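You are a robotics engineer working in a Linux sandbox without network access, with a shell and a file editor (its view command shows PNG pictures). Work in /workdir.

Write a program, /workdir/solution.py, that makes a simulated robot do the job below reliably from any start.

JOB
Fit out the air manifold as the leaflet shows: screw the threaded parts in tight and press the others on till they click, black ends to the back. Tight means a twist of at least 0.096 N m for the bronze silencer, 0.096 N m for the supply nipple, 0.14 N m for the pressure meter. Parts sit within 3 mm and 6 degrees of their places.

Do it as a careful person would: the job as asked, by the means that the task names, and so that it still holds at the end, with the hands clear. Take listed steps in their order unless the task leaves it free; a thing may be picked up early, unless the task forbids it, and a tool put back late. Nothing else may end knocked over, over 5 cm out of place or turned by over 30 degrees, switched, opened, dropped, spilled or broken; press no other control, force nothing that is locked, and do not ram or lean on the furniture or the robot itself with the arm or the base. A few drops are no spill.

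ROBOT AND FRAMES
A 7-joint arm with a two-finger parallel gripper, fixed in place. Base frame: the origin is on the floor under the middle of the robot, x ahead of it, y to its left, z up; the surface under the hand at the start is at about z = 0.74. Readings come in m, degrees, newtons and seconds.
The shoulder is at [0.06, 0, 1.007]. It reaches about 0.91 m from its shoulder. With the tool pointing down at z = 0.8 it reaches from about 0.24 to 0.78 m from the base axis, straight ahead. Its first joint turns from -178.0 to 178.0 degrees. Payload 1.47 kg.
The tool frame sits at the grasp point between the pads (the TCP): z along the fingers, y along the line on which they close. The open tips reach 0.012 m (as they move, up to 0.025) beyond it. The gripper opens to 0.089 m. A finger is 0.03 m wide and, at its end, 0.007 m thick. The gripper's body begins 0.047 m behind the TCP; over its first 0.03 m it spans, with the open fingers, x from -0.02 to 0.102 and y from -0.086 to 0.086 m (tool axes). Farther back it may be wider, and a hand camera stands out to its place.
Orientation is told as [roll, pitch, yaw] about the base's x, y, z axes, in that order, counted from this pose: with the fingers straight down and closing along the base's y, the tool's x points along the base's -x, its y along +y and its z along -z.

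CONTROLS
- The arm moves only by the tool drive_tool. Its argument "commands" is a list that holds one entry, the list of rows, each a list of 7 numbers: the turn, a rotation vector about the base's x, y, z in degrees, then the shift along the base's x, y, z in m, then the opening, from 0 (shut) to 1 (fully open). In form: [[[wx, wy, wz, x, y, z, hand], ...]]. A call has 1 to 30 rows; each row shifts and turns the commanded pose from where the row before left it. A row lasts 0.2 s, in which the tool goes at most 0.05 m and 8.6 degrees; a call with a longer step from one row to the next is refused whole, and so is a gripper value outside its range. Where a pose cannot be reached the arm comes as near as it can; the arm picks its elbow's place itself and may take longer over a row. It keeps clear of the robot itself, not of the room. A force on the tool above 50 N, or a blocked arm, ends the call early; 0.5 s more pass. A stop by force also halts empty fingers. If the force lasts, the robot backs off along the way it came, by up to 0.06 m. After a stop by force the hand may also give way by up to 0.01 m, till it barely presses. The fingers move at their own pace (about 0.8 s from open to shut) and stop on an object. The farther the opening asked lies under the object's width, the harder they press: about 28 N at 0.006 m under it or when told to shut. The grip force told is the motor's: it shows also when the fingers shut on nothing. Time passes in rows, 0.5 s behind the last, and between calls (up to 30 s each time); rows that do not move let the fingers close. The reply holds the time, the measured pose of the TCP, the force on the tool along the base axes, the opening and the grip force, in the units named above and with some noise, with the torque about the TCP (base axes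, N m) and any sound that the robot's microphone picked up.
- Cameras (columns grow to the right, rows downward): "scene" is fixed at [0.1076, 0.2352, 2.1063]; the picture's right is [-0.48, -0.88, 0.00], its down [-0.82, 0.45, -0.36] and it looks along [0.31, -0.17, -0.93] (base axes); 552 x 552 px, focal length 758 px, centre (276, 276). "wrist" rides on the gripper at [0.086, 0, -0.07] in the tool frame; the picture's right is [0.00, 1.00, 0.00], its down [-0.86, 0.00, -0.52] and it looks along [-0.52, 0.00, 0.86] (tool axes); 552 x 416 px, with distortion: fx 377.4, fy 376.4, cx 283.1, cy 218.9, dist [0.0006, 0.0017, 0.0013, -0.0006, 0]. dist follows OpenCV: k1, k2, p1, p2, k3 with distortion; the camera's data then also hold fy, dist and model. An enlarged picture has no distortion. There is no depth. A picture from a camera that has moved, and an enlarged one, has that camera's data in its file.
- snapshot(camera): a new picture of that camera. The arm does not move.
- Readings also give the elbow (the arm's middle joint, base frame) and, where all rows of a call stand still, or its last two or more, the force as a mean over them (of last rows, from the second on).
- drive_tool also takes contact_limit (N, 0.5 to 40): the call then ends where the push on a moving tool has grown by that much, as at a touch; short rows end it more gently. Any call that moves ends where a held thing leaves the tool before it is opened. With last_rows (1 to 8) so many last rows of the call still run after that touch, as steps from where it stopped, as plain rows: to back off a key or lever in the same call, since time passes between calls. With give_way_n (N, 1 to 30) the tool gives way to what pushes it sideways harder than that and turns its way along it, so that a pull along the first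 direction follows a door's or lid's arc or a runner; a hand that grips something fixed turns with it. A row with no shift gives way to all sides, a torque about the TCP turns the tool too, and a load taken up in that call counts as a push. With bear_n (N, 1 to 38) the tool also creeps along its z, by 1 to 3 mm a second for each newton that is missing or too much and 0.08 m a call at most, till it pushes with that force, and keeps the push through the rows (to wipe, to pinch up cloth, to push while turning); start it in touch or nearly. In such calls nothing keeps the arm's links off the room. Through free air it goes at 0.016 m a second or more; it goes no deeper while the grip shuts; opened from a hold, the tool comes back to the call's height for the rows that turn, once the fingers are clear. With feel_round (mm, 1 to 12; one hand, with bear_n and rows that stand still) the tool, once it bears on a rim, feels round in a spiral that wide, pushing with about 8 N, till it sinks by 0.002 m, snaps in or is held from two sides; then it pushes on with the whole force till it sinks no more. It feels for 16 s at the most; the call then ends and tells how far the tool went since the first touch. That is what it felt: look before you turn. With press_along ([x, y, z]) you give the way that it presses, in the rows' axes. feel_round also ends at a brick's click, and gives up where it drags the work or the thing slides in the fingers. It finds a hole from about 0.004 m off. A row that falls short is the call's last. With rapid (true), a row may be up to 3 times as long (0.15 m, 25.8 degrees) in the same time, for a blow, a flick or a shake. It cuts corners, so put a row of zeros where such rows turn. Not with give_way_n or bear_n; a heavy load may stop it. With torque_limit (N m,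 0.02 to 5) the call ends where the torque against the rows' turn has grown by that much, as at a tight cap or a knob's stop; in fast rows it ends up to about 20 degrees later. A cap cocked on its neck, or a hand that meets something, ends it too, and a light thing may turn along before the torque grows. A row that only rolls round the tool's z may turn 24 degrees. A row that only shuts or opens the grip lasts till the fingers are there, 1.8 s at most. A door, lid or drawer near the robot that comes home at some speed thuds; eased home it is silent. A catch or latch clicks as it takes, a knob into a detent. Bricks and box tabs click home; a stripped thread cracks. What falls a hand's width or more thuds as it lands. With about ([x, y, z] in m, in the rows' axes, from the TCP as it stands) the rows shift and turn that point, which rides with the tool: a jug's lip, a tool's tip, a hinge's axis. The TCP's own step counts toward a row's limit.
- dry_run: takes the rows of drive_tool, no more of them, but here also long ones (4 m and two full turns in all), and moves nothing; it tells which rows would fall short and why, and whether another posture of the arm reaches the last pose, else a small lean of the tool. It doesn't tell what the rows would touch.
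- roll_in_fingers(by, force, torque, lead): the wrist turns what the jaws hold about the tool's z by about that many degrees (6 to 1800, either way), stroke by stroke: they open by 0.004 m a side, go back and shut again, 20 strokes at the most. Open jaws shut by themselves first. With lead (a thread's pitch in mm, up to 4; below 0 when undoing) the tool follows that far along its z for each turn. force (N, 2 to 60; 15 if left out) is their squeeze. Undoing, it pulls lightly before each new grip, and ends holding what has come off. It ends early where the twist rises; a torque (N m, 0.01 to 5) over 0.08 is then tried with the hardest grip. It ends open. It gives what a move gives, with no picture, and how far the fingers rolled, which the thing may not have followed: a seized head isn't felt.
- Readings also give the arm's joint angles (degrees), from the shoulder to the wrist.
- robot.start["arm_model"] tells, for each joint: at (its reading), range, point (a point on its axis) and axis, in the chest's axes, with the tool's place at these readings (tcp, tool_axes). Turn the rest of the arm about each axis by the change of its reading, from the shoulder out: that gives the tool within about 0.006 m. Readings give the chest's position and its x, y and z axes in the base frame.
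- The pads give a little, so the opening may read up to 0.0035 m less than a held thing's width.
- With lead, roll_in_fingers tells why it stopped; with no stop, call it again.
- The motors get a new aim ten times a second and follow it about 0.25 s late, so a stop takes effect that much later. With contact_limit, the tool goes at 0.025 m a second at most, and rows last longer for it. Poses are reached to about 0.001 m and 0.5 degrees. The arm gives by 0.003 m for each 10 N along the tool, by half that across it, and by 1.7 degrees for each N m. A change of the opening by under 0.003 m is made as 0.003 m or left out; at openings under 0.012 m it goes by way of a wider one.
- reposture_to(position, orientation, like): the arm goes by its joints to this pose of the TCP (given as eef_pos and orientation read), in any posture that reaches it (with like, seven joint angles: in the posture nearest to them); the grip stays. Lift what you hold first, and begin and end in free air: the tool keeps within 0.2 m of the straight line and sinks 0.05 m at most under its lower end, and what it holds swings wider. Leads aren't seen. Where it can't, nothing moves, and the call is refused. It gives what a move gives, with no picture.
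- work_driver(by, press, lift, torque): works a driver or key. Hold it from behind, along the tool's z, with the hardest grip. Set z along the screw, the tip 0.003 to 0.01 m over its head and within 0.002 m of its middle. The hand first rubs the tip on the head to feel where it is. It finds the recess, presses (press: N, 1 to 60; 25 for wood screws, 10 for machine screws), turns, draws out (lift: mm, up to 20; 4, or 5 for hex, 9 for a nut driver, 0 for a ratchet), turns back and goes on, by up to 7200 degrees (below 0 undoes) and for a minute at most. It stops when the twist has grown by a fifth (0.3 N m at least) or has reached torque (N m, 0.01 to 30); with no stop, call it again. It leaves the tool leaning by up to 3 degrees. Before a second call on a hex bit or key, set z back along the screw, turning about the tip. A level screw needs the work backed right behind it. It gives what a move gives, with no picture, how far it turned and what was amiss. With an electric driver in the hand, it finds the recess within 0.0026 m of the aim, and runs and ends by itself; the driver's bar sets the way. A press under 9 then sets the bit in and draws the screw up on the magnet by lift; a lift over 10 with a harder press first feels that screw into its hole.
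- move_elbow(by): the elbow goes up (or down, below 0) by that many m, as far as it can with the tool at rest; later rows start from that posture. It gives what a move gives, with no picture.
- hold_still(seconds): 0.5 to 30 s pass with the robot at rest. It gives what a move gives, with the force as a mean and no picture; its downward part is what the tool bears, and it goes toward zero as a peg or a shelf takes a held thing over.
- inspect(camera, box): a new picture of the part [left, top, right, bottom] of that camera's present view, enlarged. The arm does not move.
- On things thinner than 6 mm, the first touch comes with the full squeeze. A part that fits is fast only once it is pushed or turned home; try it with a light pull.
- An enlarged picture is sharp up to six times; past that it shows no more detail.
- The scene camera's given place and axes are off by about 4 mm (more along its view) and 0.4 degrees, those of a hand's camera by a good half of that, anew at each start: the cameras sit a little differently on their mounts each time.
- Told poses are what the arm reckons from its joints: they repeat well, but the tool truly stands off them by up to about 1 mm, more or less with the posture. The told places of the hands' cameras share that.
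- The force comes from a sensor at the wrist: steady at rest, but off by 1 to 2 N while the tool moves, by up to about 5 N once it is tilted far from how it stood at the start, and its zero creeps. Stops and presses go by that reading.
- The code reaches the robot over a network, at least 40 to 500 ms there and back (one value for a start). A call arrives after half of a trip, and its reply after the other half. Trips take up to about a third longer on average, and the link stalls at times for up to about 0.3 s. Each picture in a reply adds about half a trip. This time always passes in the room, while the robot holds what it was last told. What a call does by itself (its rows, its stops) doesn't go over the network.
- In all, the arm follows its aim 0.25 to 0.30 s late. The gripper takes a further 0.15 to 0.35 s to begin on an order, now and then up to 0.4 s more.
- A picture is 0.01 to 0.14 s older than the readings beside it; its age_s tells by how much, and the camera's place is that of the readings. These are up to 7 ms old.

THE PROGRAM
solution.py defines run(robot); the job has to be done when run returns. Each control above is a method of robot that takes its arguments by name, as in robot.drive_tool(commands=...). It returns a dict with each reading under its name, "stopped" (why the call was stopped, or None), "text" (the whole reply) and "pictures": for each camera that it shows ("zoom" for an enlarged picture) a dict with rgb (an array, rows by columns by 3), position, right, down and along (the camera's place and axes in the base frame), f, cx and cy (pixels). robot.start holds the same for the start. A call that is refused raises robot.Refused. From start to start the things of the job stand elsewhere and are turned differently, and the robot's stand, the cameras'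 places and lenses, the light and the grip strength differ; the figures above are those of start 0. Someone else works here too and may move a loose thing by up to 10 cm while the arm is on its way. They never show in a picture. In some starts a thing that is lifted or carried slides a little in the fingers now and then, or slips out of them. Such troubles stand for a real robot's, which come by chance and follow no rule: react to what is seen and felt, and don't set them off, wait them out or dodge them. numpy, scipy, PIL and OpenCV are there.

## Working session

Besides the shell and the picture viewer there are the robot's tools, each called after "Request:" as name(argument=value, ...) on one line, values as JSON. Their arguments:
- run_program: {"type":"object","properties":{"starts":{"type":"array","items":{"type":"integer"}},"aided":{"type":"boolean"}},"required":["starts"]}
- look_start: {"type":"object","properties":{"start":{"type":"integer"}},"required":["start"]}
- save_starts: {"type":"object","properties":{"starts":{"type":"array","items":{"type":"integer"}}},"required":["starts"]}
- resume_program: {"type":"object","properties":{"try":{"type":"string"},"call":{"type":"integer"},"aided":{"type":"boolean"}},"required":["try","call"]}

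Start 0 reads:
t: 0.0
eef_pos: [0.4447, -0.2963, 1.0427]
orientation: [0.0, -0.1, 0.0]
contact_force: [0.0, 0.0, 0.0]
ft_torque: [0.0, 0.0, 0.0]
grip_width: 0.0888
gripper_force: 0.1
joint angles: [-35.1, 1.1, -2.6, 103.2, 0.1, 75.7, 142.3]
elbow: [0.1061, -0.035, 1.2991]
chest position: [-0.0, -0.0001, 1.0069]
chest axes: [[1.0, -0.0002, 0.0], [0.0002, 1.0, 0.0], [0.0, 0.0, 1.0]]
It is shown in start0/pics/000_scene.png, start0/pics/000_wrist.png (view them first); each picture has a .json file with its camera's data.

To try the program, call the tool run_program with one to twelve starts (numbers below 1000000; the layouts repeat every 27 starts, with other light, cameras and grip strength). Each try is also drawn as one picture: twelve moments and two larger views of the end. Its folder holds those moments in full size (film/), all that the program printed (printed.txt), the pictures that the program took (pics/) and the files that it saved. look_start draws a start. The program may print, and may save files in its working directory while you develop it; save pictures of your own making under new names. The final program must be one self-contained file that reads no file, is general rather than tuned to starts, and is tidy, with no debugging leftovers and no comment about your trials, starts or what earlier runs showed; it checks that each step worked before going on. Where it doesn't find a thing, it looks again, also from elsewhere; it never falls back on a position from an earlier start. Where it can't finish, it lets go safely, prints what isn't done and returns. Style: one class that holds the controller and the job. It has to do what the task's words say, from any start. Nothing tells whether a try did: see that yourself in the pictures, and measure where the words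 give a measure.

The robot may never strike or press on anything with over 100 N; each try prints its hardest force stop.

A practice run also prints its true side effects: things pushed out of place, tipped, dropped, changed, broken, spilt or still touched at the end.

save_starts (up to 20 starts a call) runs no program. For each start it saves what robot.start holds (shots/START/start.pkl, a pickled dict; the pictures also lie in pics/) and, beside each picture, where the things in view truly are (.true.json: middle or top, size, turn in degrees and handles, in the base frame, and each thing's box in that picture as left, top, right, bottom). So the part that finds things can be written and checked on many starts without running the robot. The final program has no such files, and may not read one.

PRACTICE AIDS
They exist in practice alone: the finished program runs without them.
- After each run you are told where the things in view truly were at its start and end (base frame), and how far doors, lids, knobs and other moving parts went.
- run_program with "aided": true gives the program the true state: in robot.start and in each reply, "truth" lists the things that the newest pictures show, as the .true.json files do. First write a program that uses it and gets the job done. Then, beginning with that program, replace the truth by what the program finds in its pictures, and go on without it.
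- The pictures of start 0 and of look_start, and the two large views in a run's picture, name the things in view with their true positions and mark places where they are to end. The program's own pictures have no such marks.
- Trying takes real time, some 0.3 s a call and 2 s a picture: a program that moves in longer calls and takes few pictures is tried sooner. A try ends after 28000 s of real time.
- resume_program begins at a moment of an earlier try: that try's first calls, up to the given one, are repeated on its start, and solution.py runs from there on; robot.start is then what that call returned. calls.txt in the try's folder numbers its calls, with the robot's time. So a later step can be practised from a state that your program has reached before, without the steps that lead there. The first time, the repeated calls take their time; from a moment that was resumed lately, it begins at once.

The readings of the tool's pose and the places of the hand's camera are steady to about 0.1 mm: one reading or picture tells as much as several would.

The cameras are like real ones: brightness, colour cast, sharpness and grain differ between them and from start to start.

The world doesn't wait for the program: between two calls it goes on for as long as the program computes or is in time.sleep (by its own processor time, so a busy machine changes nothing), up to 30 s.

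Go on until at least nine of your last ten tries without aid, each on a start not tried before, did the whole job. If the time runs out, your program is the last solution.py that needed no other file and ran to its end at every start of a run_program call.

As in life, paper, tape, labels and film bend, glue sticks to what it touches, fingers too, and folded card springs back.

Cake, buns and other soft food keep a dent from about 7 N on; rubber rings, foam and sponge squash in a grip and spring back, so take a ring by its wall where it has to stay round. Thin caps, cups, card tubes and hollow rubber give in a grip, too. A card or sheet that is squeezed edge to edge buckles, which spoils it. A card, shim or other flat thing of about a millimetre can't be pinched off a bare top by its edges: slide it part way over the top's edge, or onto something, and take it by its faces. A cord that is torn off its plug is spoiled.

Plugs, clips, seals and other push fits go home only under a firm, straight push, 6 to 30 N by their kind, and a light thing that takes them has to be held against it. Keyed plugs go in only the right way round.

```bash
cd /workdir; ls -laR . | head -50; cat start0/pics/*.json; nproc; free -g; python3 -V
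```

```text
.:
total 16
drwxr-xr-x  4 agent agent 4096 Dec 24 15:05 .
drwxr-xr-x 22 root  root  4096 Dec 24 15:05 ..
drwxr-xr-x  2 agent agent 4096 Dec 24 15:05 pics
drwxr-xr-x  3 agent agent 4096 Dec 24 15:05 start0

./pics:
total 8
drwxr-xr-x 2 agent agent 4096 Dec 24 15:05 .
drwxr-xr-x 4 agent agent 4096 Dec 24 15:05 ..

./start0:
total 12
drwxr-xr-x 3 agent agent 4096 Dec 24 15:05 .
drwxr-xr-x 4 agent agent 4096 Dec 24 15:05 ..
drwxr-xr-x 2 agent agent 4096 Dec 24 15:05 pics

./start0/pics:
total 700
drwxr-xr-x 2 agent agent   4096 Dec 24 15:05 .
drwxr-xr-x 3 agent agent   4096 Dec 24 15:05 ..
-rw-r--r-- 1 agent agent    196 Jan  1  1970 000_scene.json
-rw-r--r-- 1 agent agent 442647 Jan  1  1970 000_scene.png
-rw-r--r-- 1 agent agent    273 Jan  1  1970 000_wrist.json
-rw-r--r-- 1 agent agent 253110 Jan  1  1970 000_wrist.png
{"position": [0.1076, 0.2352, 2.1063], "right": [-0.4827, -0.8758, 0.0], "down": [-0.8183, 0.451, -0.3563], "along": [0.312, -0.172, -0.9344], "f": 758.3, "cx": 276.0, "cy": 276.0, "age_s": 0.076}{"position": [0.3597, -0.2952, 1.1139], "right": [0.0002, 1.0, 0.001], "down": [0.8548, -0.0006, 0.5189], "along": [0.5189, 0.0008, -0.8548], "f": 377.4, "cx": 283.1, "cy": 218.9, "fy": 376.4, "dist": [0.0006, 0.0017, 0.0013, -0.0006, 0], "model": "radial", "age_s": 0.041}2
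               total        used        free      shared  buff/cache   available
Mem:               3           0           3           0           0           3
Swap:              0           0           0
Python 3.13.15
```

View /workdir/start0/pics/000_scene.png

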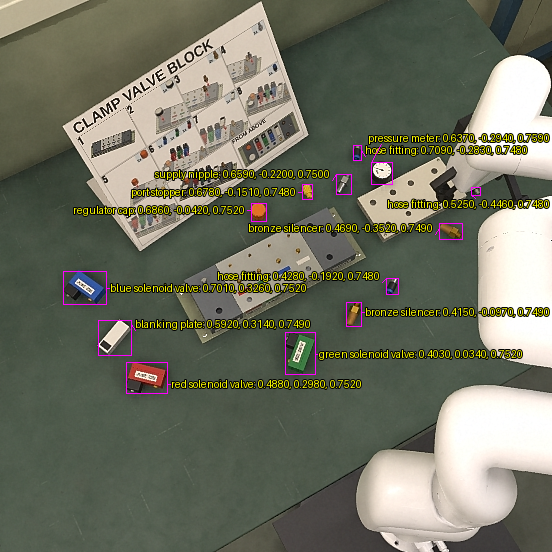

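View /workdir/start0/pics/000_wrist.png

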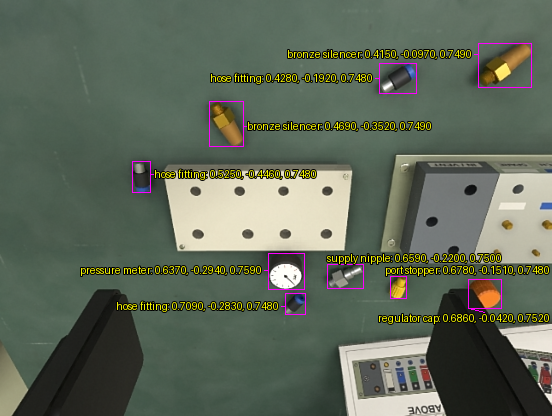

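Request:
save_starts(starts=[0,1,2,3,4,5,6,7,8,9,10,11,12,13,14,15,16,17,18,19])

```text
shots/0: start.pkl, pics/000_scene.true.json, pics/000_wrist.true.json
shots/1: start.pkl, pics/000_scene.true.json, pics/000_wrist.true.json
shots/2: start.pkl, pics/000_scene.true.json, pics/000_wrist.true.json
shots/3: start.pkl, pics/000_scene.true.json, pics/000_wrist.true.json
shots/4: start.pkl, pics/000_scene.true.json, pics/000_wrist.true.json
shots/5: start.pkl, pics/000_scene.true.json, pics/000_wrist.true.json
shots/6: start.pkl, pics/000_scene.true.json, pics/000_wrist.true.json
shots/7: start.pkl, pics/000_scene.true.json, pics/000_wrist.true.json
shots/8: start.pkl, pics/000_scene.true.json, pics/000_wrist.true.json
shots/9: start.pkl, pics/000_scene.true.json, pics/000_wrist.true.json
shots/10: start.pkl, pics/000_scene.true.json, pics/000_wrist.true.json
shots/11: start.pkl, pics/000_scene.true.json, pics/000_wrist.true.json
shots/12: start.pkl, pics/000_scene.true.json, pics/000_wrist.true.json
shots/13: start.pkl, pics/000_scene.true.json, pics/000_wrist.true.json
shots/14: start.pkl, pics/000_scene.true.json, pics/000_wrist.true.json
shots/15: start.pkl, pics/000_scene.true.json, pics/000_wrist.true.json
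shots/16: start.pkl, pics/000_scene.true.json, pics/000_wrist.true.json
shots/17: start.pkl, pics/000_scene.true.json, pics/000_wrist.true.json
shots/18: start.pkl, pics/000_scene.true.json, pics/000_wrist.true.json
shots/19: start.pkl, pics/000_scene.true.json, pics/000_wrist.true.json
```

Request:
save_starts(starts=[20,21,22,23,24,25,26])

```text
shots/20: start.pkl, pics/000_scene.true.json, pics/000_wrist.true.json
shots/21: start.pkl, pics/000_scene.true.json, pics/000_wrist.true.json
shots/22: start.pkl, pics/000_scene.true.json, pics/000_wrist.true.json
shots/23: start.pkl, pics/000_scene.true.json, pics/000_wrist.true.json
shots/24: start.pkl, pics/000_scene.true.json, pics/000_wrist.true.json
shots/25: start.pkl, pics/000_scene.true.json, pics/000_wrist.true.json
shots/26: start.pkl, pics/000_scene.true.json, pics/000_wrist.true.json
```

Request:
look_start(start=1)

```text
t: 0.0
eef_pos: [0.4624, 0.0211, 1.0034]
orientation: [0.0, 0.0, -0.1]
contact_force: [0.0, 0.0, 0.0]
ft_torque: [0.0, 0.0, 0.0]
grip_width: 0.0887
gripper_force: 0.3
joint angles: [66.5, -26.4, -54.3, 124.7, -22.3, 72.8, -157.8]
elbow: [0.0578, -0.112, 1.2828]
chest position: [-0.0002, -0.0, 1.0069]
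chest axes: [[1.0, -0.0002, 0.0], [0.0002, 1.0, 0.0], [0.0, 0.0, 1.0]]
pictures: runs/003_start1/pics/000_scene.png, runs/003_start1/pics/000_wrist.png
```

```bash
cd /workdir; cat shots/0/pics/000_scene.true.json; echo; cat shots/0/pics/000_wrist.true.json; python3 -c "
import pickle
d=pickle.load(open('shots/0/start.pkl','rb'))
for k,v in d.items():
    if k!='pictures': print(k,':',v)
for k,v in d['pictures'].items():
    print(k,{a:(b if a!='rgb' else b.shape) for a,b in v.items()})
"; pip list 2>/dev/null
```

```text
{"time_s": 0.0, "things": [{"name": "red solenoid valve", "centre": [0.488, 0.298, 0.752], "size": [0.024, 0.062, 0.05], "yaw": 135.0, "tilt": 90, "foot_top_z": [0.74, 0.764], "box": [126, 362, 167, 393]}, {"name": "green solenoid valve", "centre": [0.403, 0.034, 0.752], "size": [0.024, 0.062, 0.05], "yaw": 38.0, "tilt": 90, "foot_top_z": [0.74, 0.764], "box": [285, 332, 315, 374]}, {"name": "blue solenoid valve", "centre": [0.701, 0.326, 0.752], "size": [0.024, 0.062, 0.05], "yaw": 114.0, "tilt": 90, "foot_top_z": [0.74, 0.764], "box": [63, 271, 106, 304]}, {"name": "blanking plate", "centre": [0.592, 0.314, 0.749], "size": [0.024, 0.062, 0.018], "yaw": 25.0, "tilt": 0, "foot_top_z": [0.74, 0.758], "box": [98, 320, 131, 355]}, {"name": "hose fitting", "centre": [0.525, -0.446, 0.748], "size": [0.016, 0.016, 0.031], "yaw": 179.0, "tilt": 90, "foot_top_z": [0.74, 0.756], "box": [471, 187, 480, 195]}, {"name": "hose fitting", "centre": [0.428, -0.192, 0.748], "size": [0.016, 0.016, 0.031], "yaw": -56.0, "tilt": 90, "foot_top_z": [0.74, 0.756], "box": [386, 278, 398, 294]}, {"name": "hose fitting", "centre": [0.709, -0.283, 0.748], "size": [0.016, 0.016, 0.031], "yaw": -35.0, "tilt": 90, "foot_top_z": [0.74, 0.756], "box": [353, 145, 361, 160]}, {"name":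 "port stopper", "centre": [0.678, -0.151, 0.748], "size": [0.016, 0.016, 0.028], "yaw": 169.0, "tilt": 90, "foot_top_z": [0.74, 0.756], "box": [302, 184, 312, 199]}, {"name": "bronze silencer", "centre": [0.415, -0.097, 0.749], "size": [0.019, 0.022, 0.045], "yaw": 128.0, "tilt": 97, "foot_top_z": [0.737, 0.761], "box": [346, 302, 361, 326]}, {"name": "bronze silencer", "centre": [0.469, -0.352, 0.749], "size": [0.019, 0.022, 0.045], "yaw": 26.0, "tilt": 97, "foot_top_z": [0.737, 0.761], "box": [439, 223, 462, 239]}, {"name": "supply nipple", "centre": [0.659, -0.22, 0.75], "size": [0.019, 0.022, 0.044], "yaw": 157.0, "tilt": 90, "foot_top_z": [0.74, 0.759], "box": [336, 174, 351, 194]}, {"name": "pressure meter", "centre": [0.637, -0.294, 0.759], "size": [0.04, 0.04, 0.038], "yaw": 175.0, "tilt": 0, "foot_top_z": [0.74, 0.778], "box": [371, 162, 392, 184]}, {"name": "regulator cap", "centre": [0.686, -0.042, 0.752], "size": [0.03, 0.03, 0.024], "yaw": 72.0, "tilt": 0, "foot_top_z": [0.74, 0.764], "box": [251, 203, 266, 221]}]}
{"time_s": 0.0, "things": [{"name": "red solenoid valve", "centre": [0.488, 0.298, 0.752], "size": [0.024, 0.062, 0.05], "yaw": 135.0, "tilt": 90, "foot_top_z": [0.74, 0.764]}, {"name": "green solenoid valve", "centre": [0.403, 0.034, 0.752], "size": [0.024, 0.062, 0.05], "yaw": 38.0, "tilt": 90, "foot_top_z": [0.74, 0.764]}, {"name": "blue solenoid valve", "centre": [0.701, 0.326, 0.752], "size": [0.024, 0.062, 0.05], "yaw": 114.0, "tilt": 90, "foot_top_z": [0.74, 0.764]}, {"name": "blanking plate", "centre": [0.592, 0.314, 0.749], "size": [0.024, 0.062, 0.018], "yaw": 25.0, "tilt": 0, "foot_top_z": [0.74, 0.758]}, {"name": "hose fitting", "centre": [0.525, -0.446, 0.748], "size": [0.016, 0.016, 0.031], "yaw": 179.0, "tilt": 90, "foot_top_z": [0.74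, 0.756], "box": [132, 161, 150, 192]}, {"name": "hose fitting", "centre": [0.428, -0.192, 0.748], "size": [0.016, 0.016, 0.031], "yaw": -56.0, "tilt": 90, "foot_top_z": [0.74, 0.756], "box": [379, 63, 416, 93]}, {"name": "hose fitting", "centre": [0.709, -0.283, 0.748], "size": [0.016, 0.016, 0.031], "yaw": -35.0, "tilt": 90, "foot_top_z": [0.74, 0.756], "box": [285, 293, 305, 314]}, {"name": "port stopper", "centre": [0.678, -0.151, 0.748], "size": [0.016, 0.016, 0.028], "yaw": 169.0, "tilt": 90, "foot_top_z": [0.74, 0.756], "box": [390, 276, 406, 298]}, {"name": "bronze silencer", "centre": [0.415, -0.097, 0.749], "size": [0.019, 0.022, 0.045], "yaw": 128.0, "tilt": 97, "foot_top_z": [0.737, 0.761], "box": [478, 43, 531, 87]}, {"name": "bronze silencer", "centre": [0.469, -0.352, 0.749], "size": [0.019, 0.022, 0.045], "yaw": 26.0, "tilt": 97, "foot_top_z": [0.737, 0.761], "box": [209, 101, 243, 146]}, {"name": "supply nipple", "centre": [0.659, -0.22, 0.75], "size": [0.019, 0.022, 0.044], "yaw": 157.0, "tilt": 90, "foot_top_z": [0.74, 0.759], "box": [327, 264, 363, 288]}, {"name": "pressure meter", "centre": [0.637, -0.294, 0.759], "size": [0.04, 0.04, 0.038], "yaw": 175.0, "tilt": 0, "foot_top_z": [0.74, 0.778], "box": [268, 253, 304, 289]}, {"name": "regulator cap", "centre": [0.686, -0.042, 0.752], "size": [0.03, 0.03, 0.024], "yaw": 72.0, "tilt": 0, "foot_top_z": [0.74, 0.764], "box": [468, 279, 501, 308]}]}stopped : None
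text : t: 0.0
eef_pos: [0.4447, -0.2963, 1.0427]
orientation: [0.0, -0.1, 0.0]
contact_force: [0.0, 0.0, 0.0]
ft_torque: [0.0, 0.0, 0.0]
grip_width: 0.0888
gripper_force: 0.1
joint angles: [-35.1, 1.1, -2.6, 103.2, 0.1, 75.7, 142.3]
elbow: [0.1061, -0.035, 1.2991]
chest position: [-0.0, -0.0001, 1.0069]
chest axes: [[1.0, -0.0002, 0.0], [0.0002, 1.0, 0.0], [0.0, 0.0, 1.0]]
t : 0.0
eef_pos : [0.4447, -0.2963, 1.0427]
orientation : [0.0, -0.1, 0.0]
contact_force : [0.0, 0.0, 0.0]
ft_torque : [0.0, 0.0, 0.0]
grip_width : 0.0888
gripper_force : 0.1
joint angles : [-35.1, 1.1, -2.6, 103.2, 0.1, 75.7, 142.3]
elbow : [0.1061, -0.035, 1.2991]
chest position : [-0.0, -0.0001, 1.0069]
chest axes : [[1.0, -0.0002, 0.0], [0.0002, 1.0, 0.0], [0.0, 0.0, 1.0]]
arm_model : {'at': [-35.07, 1.12, -2.55, 103.17, 0.08, 75.66, 142.34], 'range': [[-175.0, 175.0], [-116.0, 118.0], [-175.0, 175.0], [-3.0, 181.0], [-175.0, 175.0], [-95.0, 178.0], [-175.0, 175.0]], 'point': [[0.06, 0.0, 0.0], [0.06, 0.0, 0.0], [0.0647, -0.0033, 0.2929], [0.1063, -0.0353, 0.2919], [0.3843, -0.2496, 0.2825], [0.3843, -0.2496, 0.2825], [0.4446, -0.296, 0.1855]], 'axis': [[0.0, 0.0, 1.0], [0.5745, 0.8185, 0.0], [0.016, -0.0112, 0.9998], [0.6105, 0.7921, -0.0009], [0.7674, -0.5917, -0.2469], [0.6107, 0.7918, 0.0005], [0.0009, -0.0001, -1.0]], 'slides': [False, False, False, False, False, False, False], 'tcp': [0.4447, -0.2961, 0.0357], 'tool_axes': [[-1.0, -0.0003, -0.0009], [-0.0003, 1.0, -0.0001], [0.0009, -0.0001, -1.0]]}
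scene {'position': array([0.1076, 0.2352, 2.1063]), 'right': array([-0.4827, -0.8758,  0.    ]), 'down': array([-0.8183,  0.451 , -0.3563]), 'along': array([ 0.312 , -0.172 , -0.9344]), 'f': 758.3, 'cx': 276.0, 'cy': 276.0, 'age_s': 0.076, 'rgb': (552, 552, 3)}
wrist {'position': array([ 0.3597, -0.2952,  1.1139]), 'right': array([2.e-04, 1.e+00, 1.e-03]), 'down': array([ 8.548e-01, -6.000e-04,  5.189e-01]), 'along': array([ 5.189e-01,  8.000e-04, -8.548e-01]), 'f': 377.4, 'cx': 283.1, 'cy': 218.9, 'fy': 376.4, 'dist': array([ 0.0006,  0.0017,  0.0013, -0.0006,  0.    ]), 'model': 'radial', 'age_s': 0.041, 'rgb': (416, 552, 3)}
```

View /workdir/runs/003_start1/pics/000_scene.png

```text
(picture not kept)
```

View /workdir/runs/003_start1/pics/000_wrist.png

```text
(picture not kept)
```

```bash
cd /workdir; mkdir -p tmp dev; python3 -c "
import pickle,numpy as np,cv2,json
ims=[]
for s in range(27):
    d=pickle.load(open(f'shots/{s}/start.pkl','rb'))
    im=d['pictures']['scene']['rgb'][:,:,::-1].copy()
    cv2.putText(im,str(s),(5,30),0,1,(0,0,255),2)
    ims.append(im)
    p=d['pictures']['scene'];w=d['pictures']['wrist']
    print(s,d['eef_pos'],d['orientation'],p['position'],p['along'],p['f'],im.shape,w['f'],w['cx'],w['cy'],w['dist'],w['rgb'].shape)
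for k in range(3):
    cv2.imwrite(f'tmp/m{k}.png',np.vstack([np.hstack(ims[9*k+3*r:9*k+3*r+3]) for r in range(3)]))
"
```

```text
0 [0.4447, -0.2963, 1.0427] [0.0, -0.1, 0.0] [0.1076 0.2352 2.1063] [ 0.312  -0.172  -0.9344] 758.3 (552, 552, 3) 377.4 283.1 218.9 [ 0.0006  0.0017  0.0013 -0.0006  0.    ] (416, 552, 3)
1 [0.4624, 0.0211, 1.0034] [0.0, 0.0, -0.1] [0.1413 0.1394 2.1196] [ 0.3403 -0.0965 -0.9353] 717.3 (552, 552, 3) 377.4 283.1 218.9 [ 0.0006  0.0017  0.0013 -0.0006  0.    ] (416, 552, 3)
2 [0.4062, -0.2218, 1.0613] [0.0, 0.0, 0.0] [0.1384 0.0608 2.1926] [ 0.2853 -0.1272 -0.95  ] 640.7 (552, 552, 3) 377.4 283.1 218.9 [ 0.0006  0.0017  0.0013 -0.0006  0.    ] (416, 552, 3)
3 [0.3734, 0.198, 1.08] [-0.1, 0.0, 0.0] [0.3197 0.1091 1.9049] [ 0.1379  0.0116 -0.9904] 569.4 (552, 552, 3) 377.4 283.1 218.9 [ 0.0006  0.0017  0.0013 -0.0006  0.    ] (416, 552, 3)
4 [0.5321, -0.0451, 1.0131] [0.0, -0.1, -0.1] [0.28   0.0443 1.9015] [ 0.1578 -0.005  -0.9875] 534.7 (552, 552, 3) 377.4 283.1 218.9 [ 0.0006  0.0017  0.0013 -0.0006  0.    ] (416, 552, 3)
5 [0.4627, 0.2483, 1.0274] [0.0, 0.0, -0.1] [ 0.2734 -0.7478  1.4222] [ 0.3277  0.7216 -0.6098] 580.8 (552, 552, 3) 377.4 283.1 218.9 [ 0.0006  0.0017  0.0013 -0.0006  0.    ] (416, 552, 3)
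6 [0.3916, 0.2457, 1.0854] [0.0, 0.0, -0.1] [ 0.119  -0.2524  2.1921] [ 0.2646  0.2251 -0.9377] 583.9 (552, 552, 3) 377.4 283.1 218.9 [ 0.0006  0.0017  0.0013 -0.0006  0.    ] (416, 552, 3)
7 [0.3567, 0.3457, 1.0129] [0.0, 0.0, -0.1] [ 0.2923 -0.0275  1.8738] [ 0.2306  0.0851 -0.9693] 520.4 (552, 552, 3) 377.4 283.1 218.9 [ 0.0006  0.0017  0.0013 -0.0006  0.    ] (416, 552, 3)
8 [0.4143, -0.0763, 1.0599] [0.0, 0.0, -0.1] [ 0.3298 -0.1086  1.8402] [ 0.2534  0.0903 -0.9631] 603.0 (552, 552, 3) 377.4 283.1 218.9 [ 0.0006  0.0017  0.0013 -0.0006  0.    ] (416, 552, 3)
9 [0.401, -0.2316, 1.0685] [0.0, 0.0, 0.0] [0.3477 0.0222 1.8395] [ 0.2568 -0.0488 -0.9652] 545.4 (552, 552, 3) 377.4 283.1 218.9 [ 0.0006  0.0017  0.0013 -0.0006  0.    ] (416, 552, 3)
10 [0.5284, -0.0777, 1.0062] [-0.1, 0.0, 0.1] [0.1442 0.8726 1.897 ] [ 0.3399 -0.5538 -0.7601] 716.1 (552, 552, 3) 377.4 283.1 218.9 [ 0.0006  0.0017  0.0013 -0.0006  0.    ] (416, 552, 3)
11 [0.3909, 0.028, 1.0936] [0.0, 0.0, -0.1] [ 0.3487 -0.0946  1.833 ] [ 0.2604  0.1863 -0.9474] 602.3 (552, 552, 3) 377.4 283.1 218.9 [ 0.0006  0.0017  0.0013 -0.0006  0.    ] (416, 552, 3)
12 [0.3801, 0.2753, 1.0817] [0.0, 0.0, 0.0] [ 0.2813 -0.2678  1.8091] [ 0.2344  0.2699 -0.9339] 597.7 (552, 552, 3) 377.4 283.1 218.9 [ 0.0006  0.0017  0.0013 -0.0006  0.    ] (416, 552, 3)
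13 [0.4103, -0.0647, 1.067] [-0.1, 0.1, 0.0] [ 0.2564 -0.16    1.8956] [ 0.1931  0.1031 -0.9757] 534.2 (552, 552, 3) 377.4 283.1 218.9 [ 0.0006  0.0017  0.0013 -0.0006  0.    ] (416, 552, 3)
14 [0.3908, 0.0294, 1.0902] [0.0, 0.0, 0.0] [0.1121 0.0665 2.1354] [ 0.3144 -0.0223 -0.949 ] 754.6 (552, 552, 3) 377.4 283.1 218.9 [ 0.0006  0.0017  0.0013 -0.0006  0.    ] (416, 552, 3)
15 [0.4588, -0.0578, 1.0353] [0.0, 0.1, 0.0] [0.2093 0.0416 1.868 ] [ 0.3087  0.0592 -0.9493] 537.7 (552, 552, 3) 377.4 283.1 218.9 [ 0.0006  0.0017  0.0013 -0.0006  0.    ] (416, 552, 3)
16 [0.4287, -0.1741, 1.0341] [0.0, 0.0, 0.0] [0.3656 0.2757 1.7785] [ 0.1337 -0.2573 -0.957 ] 532.9 (552, 552, 3) 377.4 283.1 218.9 [ 0.0006  0.0017  0.0013 -0.0006  0.    ] (416, 552, 3)
17 [0.4755, -0.243, 1.0144] [0.0, 0.0, 0.0] [0.2842 0.0201 1.8998] [ 0.1327 -0.1062 -0.9855] 490.3 (552, 552, 3) 377.4 283.1 218.9 [ 0.0006  0.0017  0.0013 -0.0006  0.    ] (416, 552, 3)
18 [0.3024, 0.421, 1.0093] [0.0, 0.0, 0.0] [0.2894 0.0719 1.8828] [ 0.1675 -0.0189 -0.9857] 491.0 (552, 552, 3) 377.4 283.1 218.9 [ 0.0006  0.0017  0.0013 -0.0006  0.    ] (416, 552, 3)
19 [0.4324, -0.1644, 1.0991] [0.0, 0.0, 0.0] [0.1327 0.3433 2.2029] [ 0.2875 -0.1528 -0.9455] 758.3 (552, 552, 3) 377.4 283.1 218.9 [ 0.0006  0.0017  0.0013 -0.0006  0.    ] (416, 552, 3)
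20 [0.4194, 0.0062, 1.1014] [0.0, -0.2, -0.1] [0.4073 0.0604 1.8675] [ 0.1299 -0.0305 -0.9911] 539.5 (552, 552, 3) 377.4 283.1 218.9 [ 0.0006  0.0017  0.0013 -0.0006  0.    ] (416, 552, 3)
21 [0.4577, -0.0678, 1.0266] [0.0, 0.0, -0.1] [ 0.1552 -0.3536  2.1771] [ 0.2508  0.2449 -0.9365] 693.2 (552, 552, 3) 377.4 283.1 218.9 [ 0.0006  0.0017  0.0013 -0.0006  0.    ] (416, 552, 3)
22 [0.5216, 0.0584, 1.0399] [-0.1, 0.0, 0.0] [ 0.0054 -0.3292  2.2276] [ 0.2817  0.168  -0.9447] 613.0 (552, 552, 3) 377.4 283.1 218.9 [ 0.0006  0.0017  0.0013 -0.0006  0.    ] (416, 552, 3)
23 [0.3156, 0.2767, 1.0144] [0.0, 0.0, 0.0] [ 0.2891 -0.0151  1.9028] [ 0.2273  0.0662 -0.9716] 511.1 (552, 552, 3) 377.4 283.1 218.9 [ 0.0006  0.0017  0.0013 -0.0006  0.    ] (416, 552, 3)
24 [0.4128, 0.1507, 1.0035] [0.2, 0.1, -0.1] [ 0.1392 -0.0456  2.2148] [ 0.2521  0.0567 -0.966 ] 673.1 (552, 552, 3) 377.4 283.1 218.9 [ 0.0006  0.0017  0.0013 -0.0006  0.    ] (416, 552, 3)
25 [0.3927, 0.3125, 1.0959] [0.0, 0.0, 0.1] [0.298  0.0191 1.8741] [ 0.2118  0.0216 -0.9771] 611.6 (552, 552, 3) 377.4 283.1 218.9 [ 0.0006  0.0017  0.0013 -0.0006  0.    ] (416, 552, 3)
26 [0.451, 0.0865, 1.0006] [0.0, 0.0, -0.1] [0.1926 0.217  1.9601] [ 0.2287  0.0074 -0.9735] 458.7 (552, 552, 3) 377.4 283.1 218.9 [ 0.0006  0.0017  0.0013 -0.0006  0.    ] (416, 552, 3)
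```

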